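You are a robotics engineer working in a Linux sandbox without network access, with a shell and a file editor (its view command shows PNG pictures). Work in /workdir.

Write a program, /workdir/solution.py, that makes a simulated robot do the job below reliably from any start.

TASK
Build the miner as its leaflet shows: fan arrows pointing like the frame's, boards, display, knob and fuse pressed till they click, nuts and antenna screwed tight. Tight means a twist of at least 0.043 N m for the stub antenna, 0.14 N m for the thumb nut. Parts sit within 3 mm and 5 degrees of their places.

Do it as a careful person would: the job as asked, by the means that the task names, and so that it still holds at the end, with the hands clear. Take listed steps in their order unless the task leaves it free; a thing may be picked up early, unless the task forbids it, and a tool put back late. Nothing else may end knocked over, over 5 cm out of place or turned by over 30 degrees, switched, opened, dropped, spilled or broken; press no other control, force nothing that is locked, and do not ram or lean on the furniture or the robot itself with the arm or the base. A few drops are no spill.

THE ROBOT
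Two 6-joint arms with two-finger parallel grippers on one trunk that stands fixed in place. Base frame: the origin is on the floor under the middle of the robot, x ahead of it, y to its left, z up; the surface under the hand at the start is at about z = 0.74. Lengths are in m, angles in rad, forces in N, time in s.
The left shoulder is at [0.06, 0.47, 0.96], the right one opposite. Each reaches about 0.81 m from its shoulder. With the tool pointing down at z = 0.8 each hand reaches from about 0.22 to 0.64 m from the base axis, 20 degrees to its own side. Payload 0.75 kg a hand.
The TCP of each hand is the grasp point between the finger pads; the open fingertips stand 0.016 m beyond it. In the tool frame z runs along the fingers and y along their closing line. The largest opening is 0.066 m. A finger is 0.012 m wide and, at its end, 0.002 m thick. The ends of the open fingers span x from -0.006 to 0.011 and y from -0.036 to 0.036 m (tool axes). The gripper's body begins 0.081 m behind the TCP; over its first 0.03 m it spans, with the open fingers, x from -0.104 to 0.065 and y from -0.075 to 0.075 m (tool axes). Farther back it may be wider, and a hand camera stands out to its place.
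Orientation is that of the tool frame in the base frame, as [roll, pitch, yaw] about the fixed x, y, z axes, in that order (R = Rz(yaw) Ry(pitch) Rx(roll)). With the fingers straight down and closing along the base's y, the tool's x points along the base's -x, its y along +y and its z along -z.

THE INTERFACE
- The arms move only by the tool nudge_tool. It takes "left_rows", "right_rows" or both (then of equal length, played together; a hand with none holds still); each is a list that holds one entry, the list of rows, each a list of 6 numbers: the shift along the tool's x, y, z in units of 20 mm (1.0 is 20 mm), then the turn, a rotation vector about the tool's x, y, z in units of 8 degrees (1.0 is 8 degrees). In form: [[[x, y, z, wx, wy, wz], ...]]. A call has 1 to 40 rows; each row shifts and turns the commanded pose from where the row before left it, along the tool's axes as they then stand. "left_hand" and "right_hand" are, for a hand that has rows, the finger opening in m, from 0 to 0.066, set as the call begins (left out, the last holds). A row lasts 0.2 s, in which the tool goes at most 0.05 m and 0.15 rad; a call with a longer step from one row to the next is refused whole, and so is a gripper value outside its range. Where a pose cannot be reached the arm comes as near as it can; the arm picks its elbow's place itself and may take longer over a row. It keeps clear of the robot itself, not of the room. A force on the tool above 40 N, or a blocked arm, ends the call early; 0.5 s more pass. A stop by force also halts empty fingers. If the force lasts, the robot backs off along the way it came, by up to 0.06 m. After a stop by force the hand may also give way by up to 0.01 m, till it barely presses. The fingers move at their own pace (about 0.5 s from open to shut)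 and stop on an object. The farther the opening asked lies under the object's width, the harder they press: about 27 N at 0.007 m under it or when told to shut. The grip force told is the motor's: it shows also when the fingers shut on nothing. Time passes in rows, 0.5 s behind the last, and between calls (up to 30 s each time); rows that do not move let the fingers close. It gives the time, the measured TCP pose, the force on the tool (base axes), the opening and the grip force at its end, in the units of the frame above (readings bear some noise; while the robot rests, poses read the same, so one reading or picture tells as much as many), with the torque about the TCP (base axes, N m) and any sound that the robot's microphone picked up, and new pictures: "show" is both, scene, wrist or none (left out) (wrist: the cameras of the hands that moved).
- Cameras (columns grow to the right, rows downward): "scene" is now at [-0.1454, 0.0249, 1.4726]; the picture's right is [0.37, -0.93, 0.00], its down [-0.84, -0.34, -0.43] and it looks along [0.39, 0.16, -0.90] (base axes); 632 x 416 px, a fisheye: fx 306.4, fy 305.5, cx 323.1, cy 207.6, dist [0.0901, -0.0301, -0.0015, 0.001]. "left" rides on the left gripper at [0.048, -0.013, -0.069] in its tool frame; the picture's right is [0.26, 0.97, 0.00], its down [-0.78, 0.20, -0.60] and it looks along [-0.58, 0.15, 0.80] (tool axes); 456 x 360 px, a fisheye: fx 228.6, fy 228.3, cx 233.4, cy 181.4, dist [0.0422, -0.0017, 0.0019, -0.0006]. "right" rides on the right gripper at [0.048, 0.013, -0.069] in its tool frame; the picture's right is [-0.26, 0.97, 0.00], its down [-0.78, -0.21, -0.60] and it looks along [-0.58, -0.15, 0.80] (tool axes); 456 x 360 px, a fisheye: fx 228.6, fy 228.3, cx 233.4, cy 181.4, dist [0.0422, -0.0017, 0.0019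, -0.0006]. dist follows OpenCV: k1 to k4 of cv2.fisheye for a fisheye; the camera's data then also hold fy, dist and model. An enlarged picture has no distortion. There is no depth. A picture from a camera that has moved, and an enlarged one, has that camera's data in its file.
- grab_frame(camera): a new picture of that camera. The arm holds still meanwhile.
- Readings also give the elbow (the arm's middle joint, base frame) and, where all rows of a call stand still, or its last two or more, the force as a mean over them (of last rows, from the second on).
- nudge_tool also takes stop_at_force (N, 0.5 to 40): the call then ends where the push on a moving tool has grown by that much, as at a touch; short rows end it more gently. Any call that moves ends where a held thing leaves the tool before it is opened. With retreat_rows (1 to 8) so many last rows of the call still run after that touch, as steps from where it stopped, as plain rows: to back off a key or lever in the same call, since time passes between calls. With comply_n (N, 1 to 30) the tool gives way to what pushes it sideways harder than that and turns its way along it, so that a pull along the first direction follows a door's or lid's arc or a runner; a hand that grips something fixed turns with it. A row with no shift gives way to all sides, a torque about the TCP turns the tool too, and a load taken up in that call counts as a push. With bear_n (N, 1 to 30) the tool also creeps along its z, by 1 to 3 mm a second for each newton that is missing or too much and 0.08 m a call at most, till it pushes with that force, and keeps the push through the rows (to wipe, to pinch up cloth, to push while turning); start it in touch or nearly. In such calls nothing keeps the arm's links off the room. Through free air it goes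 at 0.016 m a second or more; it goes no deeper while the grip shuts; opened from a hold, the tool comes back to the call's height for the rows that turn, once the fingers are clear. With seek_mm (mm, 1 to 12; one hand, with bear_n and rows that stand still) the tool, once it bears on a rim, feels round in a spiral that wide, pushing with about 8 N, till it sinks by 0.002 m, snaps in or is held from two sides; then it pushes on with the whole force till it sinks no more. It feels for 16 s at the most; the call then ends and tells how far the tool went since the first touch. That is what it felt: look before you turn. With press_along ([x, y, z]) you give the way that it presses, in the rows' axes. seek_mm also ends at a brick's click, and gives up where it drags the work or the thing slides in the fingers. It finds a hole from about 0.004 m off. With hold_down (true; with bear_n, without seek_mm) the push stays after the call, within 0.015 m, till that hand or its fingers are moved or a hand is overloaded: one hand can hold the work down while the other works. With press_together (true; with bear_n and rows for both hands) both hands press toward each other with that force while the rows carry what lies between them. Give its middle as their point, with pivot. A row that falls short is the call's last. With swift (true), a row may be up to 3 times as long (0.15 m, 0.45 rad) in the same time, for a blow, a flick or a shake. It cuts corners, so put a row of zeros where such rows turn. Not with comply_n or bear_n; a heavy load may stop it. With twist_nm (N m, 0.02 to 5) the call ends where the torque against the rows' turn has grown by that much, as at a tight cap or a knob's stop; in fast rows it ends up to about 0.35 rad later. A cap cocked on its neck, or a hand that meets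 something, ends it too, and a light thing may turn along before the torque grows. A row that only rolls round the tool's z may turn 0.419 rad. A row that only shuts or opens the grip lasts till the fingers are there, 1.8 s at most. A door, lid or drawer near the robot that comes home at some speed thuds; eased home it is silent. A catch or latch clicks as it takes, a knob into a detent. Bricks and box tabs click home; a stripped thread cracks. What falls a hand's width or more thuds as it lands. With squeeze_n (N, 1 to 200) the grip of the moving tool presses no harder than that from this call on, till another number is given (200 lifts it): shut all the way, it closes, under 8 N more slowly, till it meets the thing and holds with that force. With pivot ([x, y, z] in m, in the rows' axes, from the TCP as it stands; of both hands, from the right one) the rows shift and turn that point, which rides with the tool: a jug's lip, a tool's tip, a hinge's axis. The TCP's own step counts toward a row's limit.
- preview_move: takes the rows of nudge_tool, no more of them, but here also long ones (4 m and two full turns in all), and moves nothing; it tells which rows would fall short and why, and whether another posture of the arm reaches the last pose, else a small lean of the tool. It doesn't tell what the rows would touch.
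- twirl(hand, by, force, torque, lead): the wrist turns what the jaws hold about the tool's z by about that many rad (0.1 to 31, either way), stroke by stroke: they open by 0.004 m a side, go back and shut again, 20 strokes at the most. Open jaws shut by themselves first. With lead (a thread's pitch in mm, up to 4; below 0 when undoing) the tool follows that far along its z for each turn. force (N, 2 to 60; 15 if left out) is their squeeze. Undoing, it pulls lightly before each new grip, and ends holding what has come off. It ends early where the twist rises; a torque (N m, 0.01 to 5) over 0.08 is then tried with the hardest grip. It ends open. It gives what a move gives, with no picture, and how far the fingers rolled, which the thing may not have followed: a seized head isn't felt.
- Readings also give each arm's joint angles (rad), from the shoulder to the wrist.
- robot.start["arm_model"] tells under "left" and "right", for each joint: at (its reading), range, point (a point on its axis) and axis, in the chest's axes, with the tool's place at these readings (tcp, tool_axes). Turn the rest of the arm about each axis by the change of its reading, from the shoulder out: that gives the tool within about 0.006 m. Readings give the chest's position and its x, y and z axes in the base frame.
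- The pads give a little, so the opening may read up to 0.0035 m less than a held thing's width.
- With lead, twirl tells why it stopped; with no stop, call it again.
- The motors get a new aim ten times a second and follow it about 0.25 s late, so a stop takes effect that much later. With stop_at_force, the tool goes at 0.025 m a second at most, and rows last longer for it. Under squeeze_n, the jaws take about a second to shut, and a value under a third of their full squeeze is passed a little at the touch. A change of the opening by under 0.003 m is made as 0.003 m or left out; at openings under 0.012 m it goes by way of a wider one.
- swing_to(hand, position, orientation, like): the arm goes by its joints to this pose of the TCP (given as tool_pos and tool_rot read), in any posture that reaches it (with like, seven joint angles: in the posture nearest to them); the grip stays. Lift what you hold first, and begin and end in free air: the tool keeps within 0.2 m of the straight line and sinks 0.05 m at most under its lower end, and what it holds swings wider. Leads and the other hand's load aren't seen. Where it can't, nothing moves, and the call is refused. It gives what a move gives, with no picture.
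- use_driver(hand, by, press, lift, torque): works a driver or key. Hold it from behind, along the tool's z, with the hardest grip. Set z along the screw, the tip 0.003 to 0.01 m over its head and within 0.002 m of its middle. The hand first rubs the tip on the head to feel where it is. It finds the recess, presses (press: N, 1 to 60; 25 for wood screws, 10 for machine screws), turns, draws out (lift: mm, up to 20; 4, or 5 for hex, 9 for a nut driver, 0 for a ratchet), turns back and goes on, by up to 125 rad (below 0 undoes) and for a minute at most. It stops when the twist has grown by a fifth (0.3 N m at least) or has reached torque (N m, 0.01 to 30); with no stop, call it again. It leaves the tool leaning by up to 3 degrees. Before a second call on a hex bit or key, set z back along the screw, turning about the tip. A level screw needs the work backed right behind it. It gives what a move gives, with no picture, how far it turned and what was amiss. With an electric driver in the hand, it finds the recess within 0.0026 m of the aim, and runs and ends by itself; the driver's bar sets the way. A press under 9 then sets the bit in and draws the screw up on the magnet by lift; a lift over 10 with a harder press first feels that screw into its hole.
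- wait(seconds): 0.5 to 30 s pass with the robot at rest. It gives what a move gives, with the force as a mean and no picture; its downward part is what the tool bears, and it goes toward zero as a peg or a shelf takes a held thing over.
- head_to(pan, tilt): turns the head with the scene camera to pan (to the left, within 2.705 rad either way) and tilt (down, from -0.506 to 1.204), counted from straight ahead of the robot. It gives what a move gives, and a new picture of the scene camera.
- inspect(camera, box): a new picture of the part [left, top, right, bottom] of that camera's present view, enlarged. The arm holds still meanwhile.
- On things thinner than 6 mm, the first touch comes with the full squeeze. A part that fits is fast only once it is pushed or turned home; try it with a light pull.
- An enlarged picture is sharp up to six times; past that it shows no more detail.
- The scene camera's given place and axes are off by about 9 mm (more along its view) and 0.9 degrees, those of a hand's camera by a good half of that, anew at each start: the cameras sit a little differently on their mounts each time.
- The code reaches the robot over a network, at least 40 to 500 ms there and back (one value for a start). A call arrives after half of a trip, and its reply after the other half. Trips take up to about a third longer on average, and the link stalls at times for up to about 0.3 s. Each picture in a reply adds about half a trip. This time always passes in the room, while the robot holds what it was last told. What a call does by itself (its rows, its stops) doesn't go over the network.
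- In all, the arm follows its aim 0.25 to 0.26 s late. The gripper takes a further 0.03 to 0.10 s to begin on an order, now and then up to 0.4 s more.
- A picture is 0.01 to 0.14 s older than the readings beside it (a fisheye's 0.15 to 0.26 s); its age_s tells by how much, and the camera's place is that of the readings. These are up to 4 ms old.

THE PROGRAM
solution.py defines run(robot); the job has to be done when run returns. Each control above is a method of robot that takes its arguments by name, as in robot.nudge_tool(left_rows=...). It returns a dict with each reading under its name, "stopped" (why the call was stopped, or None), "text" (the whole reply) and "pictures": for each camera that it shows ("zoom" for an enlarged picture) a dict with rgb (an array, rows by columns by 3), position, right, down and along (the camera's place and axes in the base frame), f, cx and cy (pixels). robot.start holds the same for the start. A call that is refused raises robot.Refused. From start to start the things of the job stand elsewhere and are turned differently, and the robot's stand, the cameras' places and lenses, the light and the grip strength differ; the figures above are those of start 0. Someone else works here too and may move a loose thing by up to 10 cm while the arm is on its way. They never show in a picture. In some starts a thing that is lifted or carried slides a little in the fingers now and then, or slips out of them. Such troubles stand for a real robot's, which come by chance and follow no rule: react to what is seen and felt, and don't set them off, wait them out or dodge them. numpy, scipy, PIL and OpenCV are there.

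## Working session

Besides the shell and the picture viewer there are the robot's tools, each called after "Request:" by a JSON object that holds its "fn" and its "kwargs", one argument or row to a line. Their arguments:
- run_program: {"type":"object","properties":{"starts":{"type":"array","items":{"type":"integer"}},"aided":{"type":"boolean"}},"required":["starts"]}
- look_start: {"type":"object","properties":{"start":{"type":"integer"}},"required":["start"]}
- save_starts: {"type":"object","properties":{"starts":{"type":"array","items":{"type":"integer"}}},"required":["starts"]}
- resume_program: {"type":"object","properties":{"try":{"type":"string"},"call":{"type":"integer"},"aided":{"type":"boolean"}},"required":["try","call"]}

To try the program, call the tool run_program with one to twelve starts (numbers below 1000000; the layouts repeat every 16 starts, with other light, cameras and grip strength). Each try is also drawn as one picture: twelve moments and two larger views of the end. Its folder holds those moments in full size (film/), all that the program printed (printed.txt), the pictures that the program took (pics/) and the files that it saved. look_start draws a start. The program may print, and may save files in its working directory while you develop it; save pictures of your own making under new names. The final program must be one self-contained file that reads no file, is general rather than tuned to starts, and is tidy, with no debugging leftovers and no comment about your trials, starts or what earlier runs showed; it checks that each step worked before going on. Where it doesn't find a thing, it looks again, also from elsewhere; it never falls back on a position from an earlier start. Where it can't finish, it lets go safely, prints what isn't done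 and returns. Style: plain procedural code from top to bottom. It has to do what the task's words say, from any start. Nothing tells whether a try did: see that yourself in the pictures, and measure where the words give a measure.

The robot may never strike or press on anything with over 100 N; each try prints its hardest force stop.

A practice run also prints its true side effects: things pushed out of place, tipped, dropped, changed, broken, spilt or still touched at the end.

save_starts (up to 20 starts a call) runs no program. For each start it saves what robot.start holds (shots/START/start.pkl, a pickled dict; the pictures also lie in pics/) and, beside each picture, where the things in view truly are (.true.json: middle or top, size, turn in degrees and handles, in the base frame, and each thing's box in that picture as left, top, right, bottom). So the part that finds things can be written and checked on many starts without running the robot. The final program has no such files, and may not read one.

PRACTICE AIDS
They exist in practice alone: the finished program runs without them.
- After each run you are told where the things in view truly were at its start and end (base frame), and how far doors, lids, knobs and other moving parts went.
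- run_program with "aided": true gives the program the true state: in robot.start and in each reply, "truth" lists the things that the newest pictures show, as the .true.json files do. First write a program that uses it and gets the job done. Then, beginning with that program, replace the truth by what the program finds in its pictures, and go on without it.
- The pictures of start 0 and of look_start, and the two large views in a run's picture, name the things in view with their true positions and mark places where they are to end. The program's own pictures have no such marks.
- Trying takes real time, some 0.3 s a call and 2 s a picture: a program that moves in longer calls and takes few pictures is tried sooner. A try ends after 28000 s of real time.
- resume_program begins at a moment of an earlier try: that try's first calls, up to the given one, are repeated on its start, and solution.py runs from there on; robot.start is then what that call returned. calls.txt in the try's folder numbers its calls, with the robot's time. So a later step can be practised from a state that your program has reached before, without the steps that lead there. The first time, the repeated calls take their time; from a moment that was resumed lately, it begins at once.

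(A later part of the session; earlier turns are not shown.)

```bash
cd /workdir && cat src/52_kinds.py src/55_motion.py src/65_plan.py
```

```text
# ---------------------------------------------------------------- how each part is held and where it belongs

LEANS = (0, -10, 10, -20, 20, -30, 30, -38, 38, -46, 46)


def grasps(width, x, y, z, closings, leans=LEANS, ahead=0.0, lying=pose(), fine=True):
    """Grasps with the fingertips over (x, y) and their lowest corner at the height z of a part at the pose `lying`.

    Those that are not `fine` serve only to move it on the table."""
    return [(inv(lying) @ at(x, y, z + 5 * abs(np.sin(lean * DEG)), pointing_down(yaw * DEG, lean * DEG))
             @ at(ahead) @ inv(FINGERTIPS), width, fine) for yaw in closings for lean in leans]


def kind(name, m, holds, turns=1, base=None, seats=(), depth=0, pins=((0, 0, 0),), drop=0, rests=(pose(),), falls=(), push=0,
         twist=0, run=0, pitch=0.8):
    """A sort of part, which looks the same after each of `turns` even turns and is set down at the poses `rests`.

    It goes to the `seats` on its `base`, where its `pins` enter `depth` millimetres higher up. There it is let go
    `drop` millimetres short, or it needs a push or a twist. `falls` are the poses it may topple into, with their grasps."""
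    holds = holds + [hold for lying, *grasp in falls for hold in grasps(*grasp, lying=lying, fine=False)]
    poses, widths, fine = map(np.array, zip(*holds))
    return Record(name=name, model=m, dots=dotted(m, 6), grasps=poses, widths=widths, fine=fine, base=base,
                  seats=np.array(seats), turns=at(R=rz(np.arange(turns) * 2 * np.pi / turns)), depth=depth,
                  pins=np.array(pins) * MM, drop=drop, rests=rests, falls=tuple(fall[0] for fall in falls), push=push,
                  twist=twist, run=run, pitch=pitch)


def on_side(y, z, angle=90):
    return at(0, y, z, rx(angle * DEG))


ALONG_X, ALONG_Y = (90, -90), (0, 180)
FUSE_FLAT, DISPLAY_AT_REST = on_side(12.5, 2.5), on_side(0, -2.1, 21.3)
FAN_ROLLS = [at(z=30, R=rx(a * DEG)) @ at(z=-30) for a in (0, 90, -90, 180)]
KINDS = {k.name: k for k in (
    kind("frame", FRAME, grasps(7.6, 0, 0, 9, ALONG_Y, LEANS[:5])),
    kind("fan", FAN, grasps(20, 0, 0, 45, ALONG_X), 1, "frame", [at(a * 66.55, 0, 14) for a in BOTH], 70,
         ((0, -30, 0), (0, 30, 0)), drop=1,
         falls=[(at(-a * 30, 0, 10, ry(a * 90 * DEG)), 60, 0, 0, 5, ALONG_X + ALONG_Y) for a in BOTH]
         + [(rolled, 20, 0, 0, 45, ALONG_X) for rolled in FAN_ROLLS[1:]]),
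    kind("fan guard", GUARD, grasps(2.5, 0, 0, 59, (0,), LEANS[:7]), 2, "frame",
         [at(a * 80.7, 0, 14, rz(90 * DEG)) for a in BOTH], 70, ((-32, 0, 0), (32, 0, 0)), drop=4, rests=(),
         falls=[(on_side(34.5, 1.25), 65, 0, 0, 0.3, ALONG_X)]),
    kind("hash board", BOARD, grasps(1.7, -11, 0, 51, ALONG_Y, LEANS[:5]), 1, "frame", [at(0, y, 10.5) for y in (0, 22, -22)], 36.4,
         ((-51, 0, 7), (51, 0, 7)), rests=(), push=34,
         falls=[(on_side(35.2, 10.9), 56.4, 17, 0, 5, ALONG_Y), (on_side(-35.2, 1.9, -88), 56.4, 17, 0, 0.5, ALONG_Y)]),
    kind("bus bar", BAR, grasps(12, 0, 0, 1.5, (0,)) + grasps(60, 0, 0, 1.5, (90,), fine=False), 2, "frame",
         [at(a * 30, 0, 74.8, rz(90 * DEG)) for a in BOTH], 7.7, ((-22, 0, 0), (22, 0, 0)),
         falls=[(on_side(4, 6), 8, a * 23, 0, 3, ALONG_Y) for a in BOTH]),
    kind("side panel", PANEL, grasps(3.2, 0, 0, 63, (0,), LEANS[:9]), 2, "frame", [at(0, a * 39.5, 6.2) for a in BOTH], 77.8,
         ((-60, 0, 0), (60, 0, 0)), drop=2, rests=()),
    kind("deck", DECK, grasps(7.6, 0, 30, 14, ALONG_Y), 1, "frame", [at(0, 0, 84)], 8.4, ((-70, -38, 0), (70, 38, 0))),
    kind("thumb nut", NUT, grasps(19.8, 0, 0, 5.5, (0,), ahead=1.5), 18, "deck", [at(a * 70, a * 38, 2) for a in BOTH], 6.4,
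         twist=0.14, run=36),
    kind("control board", CONTROL, grasps(6, -10, 6, 2.6, ALONG_Y, LEANS[:7]) + grasps(16.4, -10, 6, 2.6, ALONG_X, fine=False)
         + grasps(6, -10, 6, 2.6, ALONG_Y, LEANS[7:], fine=False), 1, "deck", [at(-6, -16, 8.4)], 4.1,
         ((-28, 16, 0), (28, -16, 0)), push=30),
    kind("display", DISPLAY, grasps(36, 0, 3, 4.5, ALONG_X) + grasps(20, 0, -2.8, 1.5, ALONG_Y, lying=DISPLAY_AT_REST, fine=False),
         1, "control board", [at(-10, 0, 3.2)], 5.6, ((-6, 6, 0), (6, 6, 0)), rests=(DISPLAY_AT_REST,), push=30,
         falls=[(on_side(0, 12, 180), 20, 0, 0, 1.5, ALONG_Y)]),
    kind("knob", KNOB, grasps(15.8, 0, 0, 3, (0,), ahead=1), 18, "control board", [at(20, 2, 8)], 9.1, push=30),
    kind("antenna", ANTENNA, grasps(12.6, 0, 0, 11, (0,), ahead=1.5), 18, "deck", [at(-64, 24, 5)], 5.3, twist=0.043, run=18,
         falls=[(on_side(20, 6.4), 12.6, 0, 3, 2, ALONG_X)]),
    kind("fuse", FUSE, grasps(5, 0, 0, 9, (0,), LEANS[:5]) + grasps(19.1, 0, 0, 9, (90,), LEANS[:5])
         + grasps(19.1, 0, -0.5, 0.9, ALONG_X, lying=FUSE_FLAT) + grasps(18.7, 0, 3, 0.7, ALONG_Y, lying=FUSE_FLAT, fine=False),
         2, "deck", [at(59, -22, 5.5)], 6.5, ((-7, 0, 0), (7, 0, 0)), rests=(FUSE_FLAT,), push=30))}

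# ---------------------------------------------------------------- talking to the robot

def read_pose(reply, name):
    return pose(reply[name + "_tool_pos"], Rotation.from_euler("xyz", reply[name + "_tool_rot"]).as_matrix())


def take_readings(job, reply):
    for arm in job.arms:
        told = np.delete(reply[arm.name + "_joint angles"], 2)
        solved = joints_for(arm.side, read_pose(reply, arm.name))
        arm.q = solved if np.abs(solved - told).max() < 1.0 * DEG else told
        arm.opening = reply[arm.name + "_opening"] / MM
        arm.squeeze = reply[arm.name + "_finger_force"]
        arm.force = np.array(reply[arm.name + "_contact_force"])
        arm.twist = reply[arm.name + "_torque"][2]


def call(job, control, **arguments):
    reply = getattr(job.robot, control)(**arguments)
    called(job, control, arguments, reply)  #D
    if control != "inspect":
        take_readings(job, reply)
        job.clicks += "snap" in reply["text"] or "click" in reply["text"]
        for arm in job.arms if reply["stopped"] else ():
            lose_aim(arm)
    return reply


def tool(arm):
    return true_tool(arm, arm.q)


def other(job, arm):
    return job.arms[arm is job.arms[0]]


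# ---------------------------------------------------------------- moving an arm

def on_grid(T):
    """A pose as the robot stores it, so that the commanded pose can be followed without drift."""
    angles = np.round(Rotation.from_matrix(T[:3, :3]).as_euler("xyz"), 3)
    return np.round(T[:3, 3], 4), angles


def aim_pose(arm, aim):
    p, angles = on_grid(tool_at(arm.side, aim))
    return pose(p, Rotation.from_euler("xyz", angles).as_matrix())


def rows_to(A, B):
    step = gap(A, B)
    n = int(max(norm(step[:3]) / 0.048, norm(step[3:]) / 0.145)) + 1
    rows = []
    for k in range(n):
        R = moved(A, step * k / n)[:3, :3]
        rows.append(np.r_[R.T @ step[:3] / 0.02, R.T @ step[3:] / (8 * DEG)] / n)
    return rows


def play(job, arm, aims, rest=1, opening=None, **options):
    """Commands the joint angles `aims`, a row each, and then stands still for `rest` rows."""
    rows = []
    for aim in aims:
        rows += rows_to(aim_pose(arm, arm.aim), aim_pose(arm, aim))
        arm.aim = aim
    rows += [np.zeros(6)] * rest
    if opening is not None:
        options[arm.name + "_hand"] = float(np.clip(opening, 0, 66)) * MM
    while rows:
        reply = call(job, "nudge_tool", **{arm.name + "_rows": [np.array(rows[:40]).tolist()]}, **options)
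        rows = rows[40:]
        if reply["stopped"]:
            break
    return reply


def lose_aim(arm):
    """After the robot has moved the command by itself, it is known only from the readings."""
    arm.goal, arm.lead, arm.sure = arm.q.copy(), np.zeros(6), False
    arm.aim = arm.goal - sag(arm.side, arm.goal)


def lead_to(arm, q):
    """The command for the next posture, which lies ahead of it by the joints' sag and friction."""
    arm.lead = np.clip(arm.lead + 3 * (q - arm.goal), -PLAY, PLAY)
    arm.goal = q
    return q - sag(arm.side, q) + arm.lead


def check_grip(job, reply):
    for arm in job.arms:
        if arm.held and (arm.opening < max(arm.width - 6, 0.35) or "left the" in (reply["stopped"] or "")):
            thing, arm.held = arm.held, None
            job.things = [t for t in job.things if t is not thing]
            job.lost.append(thing.name)
            raise Trouble("the %s has slipped from the %s hand" % (thing.name, arm.name))


def glide(job, arm, q):
    """Goes straight to a posture by the joints, which is exact and also makes the commanded pose known."""
    aim = lead_to(arm, q)
    p, angles = on_grid(tool_at(arm.side, aim))
    try:
        reply = call(job, "swing_to", hand=arm.name, position=p.tolist(), orientation=angles.tolist(),
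                     like=np.insert(aim, 2, 0).tolist())
        if not reply["stopped"]:
            arm.aim, arm.sure = aim, True
    except job.robot.Refused as e:
        log('  REFUSED', e)  #D
        reply = play(job, arm, np.linspace(arm.aim, aim, int(np.abs(aim - arm.aim).max() / 0.13) + 2)[1:])
    check_grip(job, reply)


def follow(job, arm, path, calm=False, **options):
    """Takes the joints through a path of postures.

    With `calm` the command falls back at the end, so that the arm does not creep on while pictures are taken."""
    aims = [lead_to(arm, q) for q in path]
    if calm:
        aims += [aims[-1]] * 3 + [aims[-1] - 0.8 * arm.lead]
        arm.lead = 0.2 * arm.lead
    check_grip(job, play(job, arm, aims, **options))


def eased(n):
    t = np.arange(1, n + 1) / n
    return t - 0.8 * np.sin(2 * np.pi * t) / (2 * np.pi)


def straight(arm, start, T, pace):
    """The postures of a straight line between two tool poses, about `pace` millimetres apart."""
    step = gap(start, T)
    n = int(max(norm(step[:3]) / (pace * MM), norm(step[3:]) / min(0.08, pace * DEG))) + 1
    return posture(arm, np.array([moved(start, t * step) for t in eased(n)]))


def line(job, arm, *stations, pace=8, **options):
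    """Goes in straight lines through some tool poses."""
    path = np.vstack([straight(arm, A, B, pace) for A, B in zip((true_tool(arm, arm.goal), *stations), stations)])
    if leeway(arm, path).min() < -0.1:
        raise Trouble("a straight move leaves the arm's reach")
    follow(job, arm, path, **options)


def set_fingers(job, arm, opening, rows=4, **options):
    return play(job, arm, [], rest=rows, opening=opening, **options)


def nudge(job, arm, shift):
    glide(job, arm, posture(arm, shifted(true_tool(arm, arm.goal), shift * MM)))


def lack(arm, T, points):
    """How far some points of the tool are beside, and how far over, where they would be at the pose T, in millimetres."""
    error = (apply(tool(arm), points) - apply(T, points)) / MM
    return norm(error[:, :2]).max(), error[:, 2].mean()


def arrive(job, arm, T, points, within):
    """Comes down to the tool pose T, again and again, till the readings put `points` where they belong.

    Each stroke turns every joint through its friction in the same way, so what it lacks repeats and can be learnt."""
    down = posture(arm, T) - posture(arm, raised(T, 9))
    way = np.where((down < -0.1 * DEG) & (np.arange(6) != 1), -1, 1)
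    stroke = way * np.maximum(way * down, LEAST_STROKE)
    for k in range(10):
        q = posture(arm, moved(T, arm.bias))
        glide(job, arm, q - stroke)
        glide(job, arm, q)
        aside, over = lack(arm, T, points)
        log('    arrive', k, round(over, 1), round(aside, 1))  #D
        if aside < within * (1 + 0.1 * k) and abs(over) < 1.2:
            return
        arm.bias = np.clip(arm.bias + max(1 / (k + 1), 0.3) * gap(tool(arm), T), -MOST_BIAS, MOST_BIAS)


def bear(job, arm, q, force, **options):
    """Commands the posture q and as much beyond it as the joints give way when the tool pushes with `force`."""
    reached = tool_at(arm.side, q + np.vstack([np.zeros(6), 1e-5 * np.eye(6)]))
    tips = carried(reached, FINGERTIPS[None, :3, 3])[:, 0]
    torque = (tips[1:] - tips[0]) @ force / 1e-5
    aim = q - sag(arm.side, q) + torque / STIFFNESS + np.clip(torque / STIFFNESS, -PLAY, PLAY)
    return play(job, arm, arm.aim + eased(3)[:, None] * (aim - arm.aim), **options)

# ---------------------------------------------------------------- keeping clear

STAND = model([box(DARK, -300, 185, -700, 700, 700, 835)])
LINK = model([box(DARK, -30, 330, -32, 32, -32, 32)])
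FAR = 50 * MM


@lru_cache(None)
def hand_dots(side, opening):
    """Points on a hand, and the extra room that each of them needs."""
    solids = hand_model(side, opening).solids
    tips, rest = dotted(model(solids[:12]), 5), dotted(model(solids[12:]), 18)
    return np.vstack([tips, rest]), np.r_[np.clip(-0.08 * tips[:, 2], 0, 4 * MM), np.full(len(rest), 7 * MM)]


def distances(points, obstacles):
    """How far each point is from the nearest obstacle, up to FAR."""
    flat = points.reshape(-1, 3)
    nearest = np.full(len(flat), FAR)
    for m, T in obstacles:
        corners = apply(T, m.outline)
        i = np.flatnonzero(((flat > corners.min(0) - FAR) & (flat < corners.max(0) + FAR)).all(1))
        local = apply(inv(T), flat[i])
        for centre, half in zip(m.centres, m.halves) if len(i) else ():
            d = np.abs(local - centre) - half
            nearest[i] = np.minimum(nearest[i], norm(np.maximum(d, 0)) + np.minimum(d.max(1), 0))
    return nearest.reshape(points.shape[:-1])


def arm_bodies(arm, q):
    elbow, wrist, _ = linkage(arm.side, q)
    d, T = wrist - elbow, true_tool(arm, q)
    bodies = [(hand_model(arm.side, round(arm.opening)), T),
              (LINK, pose(elbow, rz(np.arctan2(d[1], d[0])) @ ry(-np.arcsin(d[2] / FOREARM))))]
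    return bodies + ([(arm.held.model, T @ arm.grip)] if arm.held else [])


def known_things(job, skip=()):
    return [(t.model, t.T) for t in job.things if t.state != "held" and not any(t is s for s in skip)]


def obstacles(job, skip=()):
    return [(STAND, pose())] + job.scenery + known_things(job, skip)


def hand_room(arm, T, opening, things):
    """The room that is left round the hand at each of the tool poses T."""
    dots, extra = hand_dots(arm.side, round(opening))
    points = carried(T, dots)
    return (np.minimum(distances(points, things), points[..., 2] - TABLE) - extra).min(-1)


def room_between(arm, q, opening, bodies):
    """The room, scaled to compare with other rooms, that an arm in each of the postures q leaves to the other arm's bodies."""
    elbow, wrist, _ = linkage(arm.side, q)
    dots, extra = hand_dots(arm.side, round(opening))
    hand = (distances(carried(true_tool(arm, q), dots[::3]), bodies) - extra[::3]).min(-1)
    return np.minimum(3 * (hand - 25 * MM), 10 * (distances(np.linspace(elbow, wrist, 7, axis=-2), bodies).min(-1) - 37 * MM))


def arm_room(job, arm, q, opening=None, busy=()):
    """The room round the hand, its load and the forearm in each of the postures q; the other arm may also go to `busy`."""
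    T, things, second = true_tool(arm, q), obstacles(job), other(job, arm)
    neighbour = [body for p in (second.q, *busy) for body in arm_bodies(second, p)]
    elbow, wrist, _ = linkage(arm.side, q)
    opening = arm.opening if opening is None else opening
    room = [hand_room(arm, T, opening, things), room_between(arm, q, opening, neighbour),
            10 * (distances(np.linspace(elbow, wrist, 7, axis=-2), things).min(-1) - 37 * MM)]
    if arm.held:
        points = carried(T @ arm.grip, arm.held.kind.dots)
        room.append(np.minimum(distances(points, things + neighbour), points[..., 2] - TABLE).min(-1))
    return np.min(room, axis=0)


def route(arm, goal, rise, lift, pace):
    """Postures from the arm's present one to `goal`, in an arc that raises the tool by `rise` and the shoulder by `lift`."""
    t = np.linspace(0, 1, 200)[:, None]
    across = np.clip((t - 0.15) / 0.7, 0, 1) if rise or lift else t
    path = arm.goal + (3 - 2 * across) * across ** 2 * (goal - arm.goal)
    arc = np.sin(np.minimum(4 * np.minimum(t, 1 - t), 1) * np.pi / 2)
    higher = path + wrap(posture(arm, shifted(true_tool(arm, path), rise * MM * arc * UP)) - path)
    path = np.clip(higher, np.minimum(path, LOWEST_JOINTS + 0.06), np.maximum(path, HIGHEST_JOINTS - 0.06))
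    path[:, 1:2] -= lift * arc
    T = tool_at(arm.side, path)
    steps = gap(T[:-1], T[1:])
    rows = np.r_[0, np.cumsum(np.maximum(norm(steps[:, :3]) / 0.025, norm(steps[:, 3:]) / 0.08) / pace + 1e-9)]
    marks = eased(int(rows[-1]) + 2) * rows[-1]
    return np.array([np.interp(marks, rows, joint) for joint in path.T]).T


def passes(job, arm, goal, pace=1.4, narrowly=True, **options):
    """Goes to a posture if there is a way there through free air. Tells whether there was."""
    if not arm.sure:
        glide(job, arm, arm.goal)
    if np.abs(goal - arm.goal).max() < 1e-3 and not options:
        return True
    opening = max(arm.opening, options.get("opening", 0))
    wanted = min(20 * MM, arm_room(job, arm, np.array([arm.goal, goal]), opening).min() - 2 * MM)
    tried = []
    for rise, lift in ((0, 0), (35, 0), (0, 0.12), (70, 0), (40, 0.15), (110, 0), (0, 0.3), (80, 0.2), (40, 0.4), (120, 0.35)):
        path = route(arm, goal, rise, lift, pace)
        tried.append((arm_room(job, arm, np.r_[path, (path[1:] + path[:-1]) / 2], opening).min(), path))
        if tried[-1][0] >= wanted:
            break
    room, path = max(tried, key=lambda t: t[0])
    if room < (min(wanted - 2 * MM, 8 * MM) if narrowly else wanted):
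        return False
    follow(job, arm, path, **options)
    return True


def travel(job, arm, goal, **options):
    """Goes to a posture, after parking the other arm if the way is not wide open."""
    if not passes(job, arm, goal, narrowly=False, **options):
        passes(job, other(job, arm), PARKED)
        if not passes(job, arm, goal, **options):
            raise Trouble("there is no free way for the %s arm" % arm.name)


def make_way(job, arm, postures):
    """Parks the other arm if it stands near any of these postures."""
    second = other(job, arm)
    if room_between(arm, np.array(postures), 66, arm_bodies(second, second.q)).min() < 20 * MM and not passes(job, second, PARKED):
        raise Trouble("the %s arm cannot make way" % second.name)


PARKED = np.array([-0.4, -0.41, 1.86, 0.0, 1.7, -0.4])


# ---------------------------------------------------------------- places to look from

def viewpoints(arm, target, ranges):
    """Free postures in which the hand's camera sees `target` past the fingers, and the camera's places."""
    yaw, lean, aside, away = (a.ravel() for a in np.meshgrid(
        np.arange(0, 360, 20) * DEG, np.arange(-45, 31, 15) * DEG, np.array([-20, 0, 20]) * DEG, ranges))
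    R = pointing_down(yaw, lean) @ rx(aside)
    camera = moved(arm.eye.mount, arm.eye.error)[:3, 3]
    T = pose(target - (R @ (camera + away[:, None] * unit(np.array([-0.3, 0.08 * arm.side, 0.95])))[..., None])[..., 0], R)
    q = posture(arm, T)
    good = (leeway(arm, q) > 0.03) & (T[:, 0, 3] > 0.22) & (T[:, 2, 3] > TABLE + 0.04)
    return q[good], carried(T[good], camera[None])[:, 0]


def watch(job, arm, points, busy, slope=30, ranges=(0.17, 0.22, 0.28, 0.36)):
    """Brings a hand's camera to where it looks down on some points, while the other arm works in the postures `busy`."""
    target, second = points.mean(0), other(job, arm)
    postures, places = viewpoints(arm, target, ranges)
    d, behind = unit(places - target), unit((eye_pose(job.head)[:3, 3] - target) * (1, 1, 0))
    cost = (((np.arcsin(d[:, 2]) - slope * DEG) / (15 * DEG)) ** 2 + 1.5 * (d @ behind) ** 2 + 10 * norm(places - target)
            + 0.3 * norm(postures - arm.goal))
    order = np.argsort(cost)[:250]
    sight = unit(places[order, None] - points)[:, :, None] * np.geomspace(8 * MM, 0.16, 12)[:, None] + points[:, None]
    blocked = (distances(sight, obstacles(job) + arm_bodies(second, busy[0])) < 0).any(-1).mean(-1)
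    order = order[np.argsort(cost[order] + 4 * blocked)]
    for k in range(0, len(order), 25):
        for i in order[k:k + 25][arm_room(job, arm, postures[order[k:k + 25]], busy=busy) > 22 * MM][:2]:
            log('  watch', d[i], norm(places[i] - target), cost[i])  #D
            if passes(job, arm, postures[i], calm=True):
                return
    passes(job, arm, PARKED)


def park(job):
    for arm in sorted(job.arms, key=lambda a: -tool(a)[2, 3]):
        travel(job, arm, PARKED, **({} if arm.held else {"opening": 66}))
```

```bash
cd /workdir && cat src/66_find.py src/68_stock.py
```

```text
# ---------------------------------------------------------------- finding things anywhere in a picture

PALETTE = {"mat": (105, 125, 100), "black": (40, 41, 40), "grey": (85, 88, 80), "white": (190, 190, 172),
           "green": (34, 80, 48), "teal": (35, 85, 71), "blue": (35, 60, 115), "gold": (144, 109, 38),
           "yellow": (226, 192, 24), "orange": (170, 90, 43), "red": (126, 50, 45)}
SHADES = list(PALETTE)
ALIKE = np.eye(len(SHADES))
for pair in (("black", "grey"), ("grey", "white"), ("green", "teal"), ("green", "black"), ("blue", "black"),
             ("gold", "yellow"), ("gold", "orange"), ("gold", "white"), ("red", "white")):
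    ALIKE[SHADES.index(pair[0]), SHADES.index(pair[1])] = 0.6 if "grey" in pair or "yellow" in pair else 0.3
ALIKE = np.maximum(ALIKE, ALIKE.T)


def chroma(rgb):
    light = np.log(np.asarray(rgb, np.float32) + 4)
    return light[..., ::2] - light[..., 1:2]


def shades(rgb):
    """The number of the palette's colour that each colour is nearest to."""
    c = chroma(rgb)
    off = np.stack([((c - chroma(colour)) ** 2).sum(-1) for colour in PALETTE.values()], axis=-1)
    off[..., 0] *= 1.6
    off[..., [1, 3]] = np.inf
    nearest, light = off.argmin(-1), rgb.max(-1)
    neutral = (nearest == 2) | ((nearest == 0) & ((light < 42) | (light > 185)))
    return np.where(neutral, 1 + (light > 58) + (light > 122), nearest).astype(np.uint8)


def brush(shot, mm):
    return np.ones((int(mm / shot.grain) | 1,) * 2, np.uint8)


def sort_colours(shot):
    """Names the colour of each pixel, taking the green mat as the measure for the light, and marks the backdrop."""
    rgb = cv2.GaussianBlur(shot.rgb.astype(np.float32), (0, 0), 0.9)
    uv = np.argwhere(np.ones(shot.size // 6)) * 6
    x, y, _ = on_level(shot, uv, TABLE).T
    table = rgb[tuple(uv[(x > 0.25) & (x < 0.62) & (np.abs(y) < 0.62)].T[::-1])]
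    if len(table) > 100:
        greenness = -chroma(table).sum(1)
        rgb *= MAT / np.median(table[greenness >= np.percentile(greenness, 55)], axis=0).clip(10)
    shot.shades = np.vstack([shades(rows) for rows in np.array_split(rgb, 24)])
    shot.grain = grain(shot, on_level(shot, shot.size / 2, TABLE)[0])
    pale = np.isin(shot.shades, [SHADES.index("white"), SHADES.index("red")]).astype(np.uint8)
    cv2.drawContours(pale, cv2.findContours(pale, cv2.RETR_EXTERNAL, cv2.CHAIN_APPROX_SIMPLE)[0], -1, 1, -1)
    shot.backdrop = cv2.dilate(cv2.erode(pale, brush(shot, 120), borderValue=0), brush(shot, 128)) > 0
    return shot


def cover(shot, scene, wanted=None):
    """A mask of what a scene covers, or of its solids that may show in one of the `wanted` shades."""
    mask = np.zeros(shot.size[::-1], np.uint8)
    for m, T in scene:
        for s in m.solids:
            points = np.vstack([np.linspace(s.starts, s.ends, 12).reshape(-1, 3)] if m is STAND else [s.corners])
            points = apply(T, points)[apply(inv(shot.T) @ T, points)[:, 2] > 0.02]
            if len(points) and (wanted is None or (not s.clear and ALIKE[shades(s.colour), wanted].max() > 0.5)):
                cv2.fillConvexPoly(mask, cv2.convexHull(np.round(np.clip(pixels(shot, points), -2e4, 2e4)).astype(np.int32)), 1)
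    return cv2.dilate(mask, brush(shot, 6)) > 0


def pixel_grid(shot, m, T, count, margin=0.0):
    corners = pixels(shot, apply(T, m.outline + margin * MM * np.sign(m.outline - m.middle) * (1, 1, 0)))
    low, high = np.clip(corners.min(0), 0, shot.size - 1), np.clip(corners.max(0), 0, shot.size - 1)
    step = max(1, int(np.sqrt(np.prod(high - low) / count)))
    return np.mgrid[int(low[0]):int(high[0]) + 1:step, int(low[1]):int(high[1]) + 1:step].reshape(2, -1).T


def likeness(shot, m, T, known):
    """How well the colours fit a thing, how much of it is in sight, and how much of its surroundings is mat."""
    uv = pixel_grid(shot, m, T, 5000, 10)
    _, colour, owner = cast([(m, T), *known], shot, uv.astype(float))
    seen, own = shot.shades[uv[:, 1], uv[:, 0]], owner == 0
    expected = shades(colour[own])
    agree = [ALIKE[s, seen[own][expected == s]].mean() for s in np.unique(expected)]
    weights = np.sqrt([np.sum(expected == s) for s in np.unique(expected)])
    whole = np.sum(cast([(m, T)], shot, uv.astype(float))[2] == 0)
    return (weights @ agree / (weights.sum() + 1e-9), own.sum() / (whole + 1e-9),
            (np.sum(seen[owner < 0] == 0) + 10) / (np.sum(owner < 0) + 10))


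def fits_better(shot, m, first, second, known):
    """Whether the second of two poses fits better in those pixels where they would look different."""
    uv = pixel_grid(shot, m, first, 12000)
    (_, a, own_a), (_, b, own_b) = (cast([(m, T), *known], shot, uv.astype(float)) for T in (first, second))
    change = tones(b) - tones(a)
    differ = (norm(change) > 0.15) & (own_a <= 0) & (own_b <= 0)
    if differ.sum() < 4:
        return False
    seen, change = shot.tones[uv[differ, 1], uv[differ, 0]], change[differ]
    return np.sum((seen - seen.mean(0)) * (change - change.mean(0))) > 0


def seeds(shot, look, known):
    """Pixels about which there is much of a thing's colour that no known thing accounts for."""
    wanted = [SHADES.index(name) for name in look.shades]
    mask = np.isin(shot.shades, wanted) & ~cover(shot, known, wanted) & ~shot.backdrop
    k = max(1, int(look.patch / shot.grain / 8))
    small = cv2.resize(np.dstack([mask, shot.shades == 0]).astype(np.float32), None, fx=1 / k, fy=1 / k, interpolation=cv2.INTER_AREA)
    width = look.patch / shot.grain / k
    density = cv2.GaussianBlur(small[..., 0], (0, 0), 0.4 * width)
    mat = cv2.GaussianBlur(small[..., 1], (0, 0), width + 6 / shot.grain / k)
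    peaks = np.argwhere((density >= cv2.dilate(density, np.ones((int(width) | 1,) * 2))) & (density > look.least) & (mat > 0.03))
    peaks = peaks[np.argsort(-(np.minimum(density, 3 * look.least) * mat)[tuple(peaks.T)])]
    uv = (peaks[:, ::-1] + 0.5) * k - 0.5
    x, y, _ = on_level(shot, uv, TABLE + look.anchor[2] * MM).T
    return uv[(x > 0.15) & (x < 0.82) & (np.abs(y) < 0.66)][:6 + 2 * look.count]


def looseness(look):
    return spread((8, 8, 1 + look.tipping / 2), (0.5 + look.tipping, 0.5 + look.tipping, 8))


def slid(shot, look, T, reach, known):
    """The best pose, with its score, that a thing gets by sliding up to `reach` millimetres at its height."""
    small = coarse(shot, T[:3, 3], look.size / 45)
    for score, found in slide(look.model, T, small, int(reach / grain(small, T[:3, 3])) + 2, known):
        ray = found[:3, 3] - shot.T[:3, 3]
        return score, shifted(found, ray * (T[2, 3] - found[2, 3]) / ray[2])
    return 0.0, T


def judged(shot, look, prior, known):
    """The pose near `prior` that fits the picture's edges, with a mark for edges, colours and surroundings."""
    found = Record(T=prior)
    for pixel in (look.size / 45, look.size / 45, look.size / 90, 0.3, 0.3):
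        found = snap(look.model, found.T, coarse(shot, prior[:3, 3], pixel), prior, looseness(look), 4, known, count=400)
    ray, sunk = found.T[:3, 3] - shot.T[:3, 3], TABLE - apply(found.T, look.model.corners)[:, 2].min()
    found.T = shifted(found.T, ray * max(sunk, 0) / ray[2])
    found.colours, found.in_sight, found.on_mat = likeness(shot, look.model, found.T, known)
    found.mark = np.sqrt(found.score * found.colours) * min(found.in_sight / 0.3, 0.75 + found.in_sight / 4, found.on_mat / 0.25)
    return found


def best_pose(shot, look, uv, known):
    """The pose of a thing that best explains the picture about a pixel."""
    place, tries = on_level(shot, uv, TABLE + look.anchor[2] * MM)[0], []
    for rest in look.rests:
        for yaw in np.arange(0, look.sweep, 15) * DEG:
            T = pose((*place[:2], TABLE), rz(yaw)) @ at(*-np.array(look.anchor) * (1, 1, 0)) @ rest
            tries.append((*slid(shot, look, T, look.reach, known), rest))
    small = coarse(shot, place, look.size / 45)
    tries = [(snap(look.model, T, small, T, looseness(look), 6, known, count=300).score, T, rest)
             for _, T, rest in sorted(tries, key=lambda t: -t[0])[:8]]
    found, rest = max(((judged(shot, look, T, known), rest) for _, T, rest in sorted(tries, key=lambda t: -t[0])[:3]),
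                      key=lambda t: t[0].mark)
    if look.sweep == 360 and found.mark > 0.35:
        half_turn = inv(rest) @ at(R=rz(np.pi)) @ rest
        turned = judged(shot, look, slid(shot, look, found.T @ half_turn, 10, known)[1], known)
        close = abs(turned.mark - found.mark) < 0.1
        if fits_better(shot, look.model, found.T, turned.T, known) if close else turned.mark > found.mark:
            return turned
    return found


def search(shot, look, known, count):
    """Up to `count` poses of a sort of thing in a picture whose colours have been sorted."""
    poses = []
    for found in sorted((best_pose(shot, look, uv, known) for uv in seeds(shot, look, known)), key=lambda f: -f.mark):
        if found.mark > 0.3: log('   seen', look.name, mmdeg(gap(pose(), found.T))[:3], round(heading(found.T) / DEG), round(tilt(found.T) / DEG), np.round([found.mark, found.score, found.colours, found.in_sight, found.on_mat], 2))  #D
        inside = distances(apply(found.T, look.model.middle), known + [(look.model, T) for T in poses]) < -1 * MM
        if found.mark > look.enough and len(poses) < count and not inside:
            poses.append(found.T)
    return poses


RACKED = {"board rack": (BOARD_RACK, [("hash board", at(0, y + 0.7, 5, rx(2.8 * DEG))) for y in (-36, 0, 36)]),
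          "panel rack": (PANEL_RACK, [("fan guard", at(0, y, 5)) for y in (-42, -14)] + [("side panel", at(0, y, 5)) for y in (14, 42)])}


def filled(name):
    rack, parts = RACKED[name]
    return model(rack.solids + [s for part, T in parts for s in placed(KINDS[part].model, T)])


def looks_of(name, m, names, patch, least, anchor, reach, sweep=360, rests=None, tipping=0, count=1, enough=0.55):
    """How to find a thing: patches of the shades `names`, `patch` millimetres wide, lie within `reach` of its point `anchor`."""
    rests = rests or (KINDS[name].rests if name in KINDS else (pose(),))
    return Record(name=name, model=m, shades=names.split(), patch=patch, least=least, anchor=anchor, reach=reach, sweep=sweep,
                  rests=rests, tipping=tipping, count=count, enough=enough, size=norm(m.high - m.low) / MM)


LOOKS = {look.name: look for look in (
    looks_of("frame", FRAME, "green", 60, 0.08, (0, 0, 8), 30, enough=0.45),
    looks_of("board rack", filled("board rack"), "gold", 110, 0.008, (0, 0, 66), 40, enough=0.38),
    looks_of("panel rack", filled("panel rack"), "teal", 80, 0.04, (0, 28, 80), 20, enough=0.38),
    looks_of("deck", DECK, "white grey", 90, 0.2, (0, 0, 8), 35, rests=(at(z=6),), tipping=7),
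    looks_of("fan", FAN, "white", 45, 0.15, (0, 0, 45), 25, count=2),
    looks_of("control board", CONTROL, "red", 40, 0.15, (0, 0, 5), 14, rests=(at(z=3),), tipping=10),
    looks_of("holder", HOLDER, "orange", 70, 0.3, (0, 0, 4), 25, enough=0.6),
    looks_of("deck cradle", DECK_CRADLE, "orange", 70, 0.15, (0, 0, 3), 40, 180),
    looks_of("control cradle", CONTROL_CRADLE, "orange", 30, 0.2, (0, 0, 5), 14, 180),
    looks_of("bus bar", BAR, "orange", 30, 0.12, (0, 0, 6), 20, 180, count=2),
    looks_of("display", DISPLAY, "blue", 24, 0.06, (0, 0, 7), 10),
    looks_of("thumb nut", NUT, "gold", 18, 0.15, (0, 0, 9), 9, 1, count=2),
    looks_of("fuse", FUSE, "yellow gold", 14, 0.1, (0, 0, 8), 14, rests=(FUSE_FLAT, at(z=6), at(z=3.5, R=rx(20 * DEG)))),
    looks_of("antenna", ANTENNA, "black grey", 24, 0.15, (0, 0, 28), 22, 1),
    looks_of("knob", KNOB, "black grey white", 14, 0.2, (0, 0, 6), 12, 1, enough=0.62))}
FALLEN_LOOKS = {look.name: look for look in (
    looks_of("fan", FAN, "white", 45, 0.1, (0, 0, 30), 35, rests=(pose(), *KINDS["fan"].falls[:2]), tipping=4, count=2),
    looks_of("fan guard", GRILLE, "white grey", 50, 0.2, (0, 0, 2), 30, rests=KINDS["fan guard"].falls, tipping=6, enough=0.45),
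    looks_of("hash board", BOARD, "blue", 60, 0.1, (0, 0, 11), 40, rests=KINDS["hash board"].falls, tipping=9, enough=0.45),
    looks_of("bus bar", BAR, "orange", 30, 0.08, (0, 0, 8), 20, 180, (pose(), KINDS["bus bar"].falls[0]), 2, 2),
    looks_of("display", DISPLAY, "blue", 24, 0.06, (0, 0, 7), 10, rests=(DISPLAY_AT_REST, *KINDS["display"].falls), tipping=2),
    looks_of("antenna", ANTENNA, "black grey", 24, 0.15, (0, 0, 15), 30, rests=(pose(), *KINDS["antenna"].falls)))}


# ---------------------------------------------------------------- keeping track of what lies where

def new_thing(name, T):
    k = KINDS.get(name)
    return Record(name=name, kind=k, model=(k or LOOKS[name]).model, T=on_table(k, T) if k else T, state="loose",
                  on_frame=pose(), rack=None, place=0, refits=0)


def on_table(k, T):
    """The pose in which a thing seen at T rests on the bare table, or T itself if it lies on something."""
    for rest in k.rests + k.falls:
        for turned in k.turns[:2]:
            upright = T @ inv(rest @ turned)
            if tilt(upright) < 3 * DEG and abs(upright[2, 3] - TABLE) < 4 * MM:
                return pose((*upright[:2, 3], TABLE), rz(heading(upright))) @ rest @ turned
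    return T


def loose(job, name):
    return [t for t in job.things if t.name == name and t.state == "loose"]


def fitted(job, name):
    return [t for t in job.things if t.name == name and t.state == "fitted"]


def racked(job, rack):
    """The parts that stand in a rack, or in the frame."""
    return [t for t in job.things if t.rack is rack]


def miner(job):
    return [t for frame in fitted(job, "frame") for t in [frame] + racked(job, frame)]


def lacking(job, name):
    """How many things of a sort have not been found."""
    return (LOOKS[name].count if name in LOOKS else len(KINDS[name].seats)) - sum(t.name == name for t in job.things)


def forget(job, thing):
    job.things = [t for t in job.things if t is not thing]


def in_view(job, skip=()):
    return [(STAND, pose())] + hands(job) + known_things(job, skip)


def look_for(job, name):
    """How to find a thing. One that has been lost may also have toppled."""
    return FALLEN_LOOKS.get(name, LOOKS.get(name)) if name in job.lost else LOOKS.get(name)


def check_known(job, shot):
    """Follows the loose things that have shifted a little, and forgets those that have gone."""
    for thing in [t for t in job.things if t.state == "loose" and look_for(job, t.name) and not t.rack]:
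        look, known = look_for(job, thing.name), in_view(job, [thing])
        found = judged(shot, look, slid(shot, look, thing.T, 12, known)[1], known)
        shift = norm(pixels(shot, apply(found.T, look.model.outline)) - pixels(shot, apply(thing.T, look.model.outline))).mean()
        if found.mark > look.enough and shift * shot.grain > 5 and look.sweep > 1:
            thing.T = new_thing(thing.name, found.T).T
        elif found.mark > look.enough and shift * shot.grain > 5:
            thing.T = pose((*found.T[:2, 3], thing.T[2, 3]), thing.T[:3, :3])
        elif found.mark < 0.6 * look.enough and likeness(shot, look.model, thing.T, known)[1] > 0.6:
            log('  gone', thing.name, found.mark)  #D
            forget(job, thing)


def move_group(group, T):
    """Takes over a new pose of the first of some things that stand together on the table."""
    change = pose((*T[:2, 3], 0), rz(heading(T) - heading(group[0].T))) @ pose((*-group[0].T[:2, 3], 0))
    for thing in group:
        thing.T = change @ thing.T


def check_group(job, shot, group):
    """Follows things that stand together, as the miner's or a rack's do, if they have been pushed elsewhere."""
    origin, known = group[0].T, in_view(job, group)
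    look = looks_of("", model([s for t in group for s in placed(t.model, inv(origin) @ t.T)]), "", 0, 0, (0, 0, 0), 120, enough=0.42)
    found = judged(shot, look, slid(shot, look, origin, 12, known)[1], known)
    if found.mark < look.enough:
        found = max(found, best_pose(shot, look, pixels(shot, origin[:3, 3]), known), key=lambda f: f.mark)
    log('  group', group[0].name, mmdeg(gap(origin, found.T)), found.mark)  #D
    if found.mark > 0.3 and norm(apply(found.T, look.model.outline) - apply(origin, look.model.outline)).max() > 6 * MM:
        move_group(group, found.T)
        job.doubt = 10


def racks(job):
    return [t for t in job.things if t.state == "fixed"]


def niches(job, k):
    """The empty places in the racks and in the miner that a part of this sort can drop into, each with its rack."""
    places = [(rack.T @ T, rack) for rack in racks(job) for name, T in RACKED[rack.name][1] if name == k.name]
    places += [(raised(base.T @ seat, 3 * bool(k.push or k.twist)), miner(job)[0]) for base in fitted(job, k.base) for seat in k.seats]
    return [(T, rack) for T, rack in places if all(norm((t.T - T)[:3, 3]) > 8 * MM for t in job.things if t.kind is k)]


def check_niches(job, shot, k):
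    for T, rack in niches(job, k):
        found = fit(k.model, T, spread(2, 1.5), shot, 5, in_view(job))
        log('   niche', k.name, mmdeg(gap(T, found.T)), round(found.score, 2), found.count)  #D
        if lacking(job, k.name) and found.score > 0.45 and found.count > 60 and norm((found.T - T)[:3, 3]) < 6 * MM:
            job.things.append(new_thing(k.name, T))
            job.things[-1].rack = rack


def add_missing(job, shot):
    for k in KINDS.values():
        if k.base and lacking(job, k.name) and (k.name in job.lost or not k.rests):
            check_niches(job, shot, k)
    for name in dict.fromkeys([*LOOKS, *job.lost]):
        look = look_for(job, name)
        for T in search(shot, look, in_view(job), lacking(job, name)) if look and lacking(job, name) else ():
            job.things.append(new_thing(name, T))
            if name in RACKED:
                unpack(job, job.things[-1])


def unpack(job, rack):
    """Takes a rack apart into itself and the parts that stand in it."""
    rack.model, parts = RACKED[rack.name]
    rack.T, rack.state = pose((*rack.T[:2, 3], TABLE), rz(heading(rack.T))), "fixed"
    for name, T in parts:
        job.things.append(new_thing(name, rack.T @ T))
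        job.things[-1].rack = rack


def walls(outline):
    """Tall boxes, leaning back as the leaflet does, behind those sides of an outline that face the robot."""
    boxes = []
    for a, b in zip(outline, np.roll(outline, -1, axis=0)):
        length, along = norm(b - a) / MM, unit(b - a)
        if length > 30 and along[1] < -0.6:
            boxes.append((model([box(WHITE, 0, length, 0, 120, 0, 280)]), pose((*a, TABLE), rz(np.arctan2(along[1], along[0])) @ rx(-18 * DEG))))
    return boxes


def map_the_rest(job, shot):
    """Puts boxes round whatever else stands on the mat, and notes the places that the picture does not make clear."""
    places = np.moveaxis(np.mgrid[0.2:0.84:0.004, -0.66:0.66:0.004, TABLE:TABLE + 0.5][..., 0], 0, -1)
    uv = pixels(shot, places).astype(np.float32)
    mat, hidden = (cv2.remap(mask.astype(np.uint8), uv, None, cv2.INTER_NEAREST) for mask in (shot.shades == 0, cover(shot, in_view(job))))
    table = cv2.fillConvexPoly(np.zeros_like(mat), cv2.convexHull(cv2.findNonZero(cv2.erode(mat, np.ones((5, 5))))), 1)
    strange = cv2.morphologyEx(table & ~mat & ~hidden & 1, cv2.MORPH_OPEN, np.ones((3, 3)))
    job.scenery, job.strange = [], []
    for contour in cv2.findContours(strange, cv2.RETR_EXTERNAL, cv2.CHAIN_APPROX_SIMPLE)[0]:
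        points = places[contour[:, 0, 1], contour[:, 0, 0], :2].astype(np.float32)
        if points[:, 0].max() > 0.78:
            job.scenery += walls(cv2.approxPolyDP(cv2.convexHull(points), 0.008, True)[:, 0])
        else:
            (x, y), (length, width), angle = cv2.minAreaRect(points / np.float32(MM))
            job.scenery.append((model([box(WHITE, -length / 2, length / 2, -width / 2, width / 2, 0, 12)]), at(x, y, TABLE / MM, rz(angle * DEG))))
            job.strange.append((x * MM, y * MM, TABLE))
    blind = raised(pose(places[::5, ::5][(table & hidden)[::5, ::5] > 0]), 8)[:, :3, 3]
    job.blind = blind[(distances(blind, obstacles(job)) > 8 * MM) & (np.abs(blind[:, 0] - 0.5) < 0.25)]


def survey(job):
    """Parks the arms and brings the list of things up to date by the head's camera."""
    park(job)
    shot = sort_colours(panorama(job))
    groups = [[rack] + racked(job, rack) for rack in racks(job)]
    for group in filter(None, groups + [miner(job)]):
        check_group(job, shot, group)
    check_known(job, shot)
    add_missing(job, shot)
    map_the_rest(job, shot)
    job.surveyed = True
    log_survey(job, shot)  #D


def look_around(job, name):
    """Looks with the hands' cameras where the head sees badly, till no thing of this sort is lacking."""
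    likely = job.strange + [apply(T, KINDS[name].model.middle) for T, _ in (niches(job, KINDS[name]) if name in KINDS else ())]
    places = np.array([*np.repeat(np.reshape(likely, (-1, 3)), 20, axis=0), *job.blind])
    while len(places) and lacking(job, name):
        near = norm(places[:, None] - places) < 0.1
        near = near[near.sum(1).argmax()]
        points, places = np.unique(places[near], axis=0), places[~near]
        arm = job.arms[int(points[:, 1].mean() < 0)]
        watch(job, arm, points[::len(points) // 8 + 1], [other(job, arm).q], 70, (0.22, 0.27, 0.33))
        shot = shoot(job, arm.eye, points, 70)
        if shot:
            add_missing(job, sort_colours(shot))
            log_survey(job, shot)  #D
```

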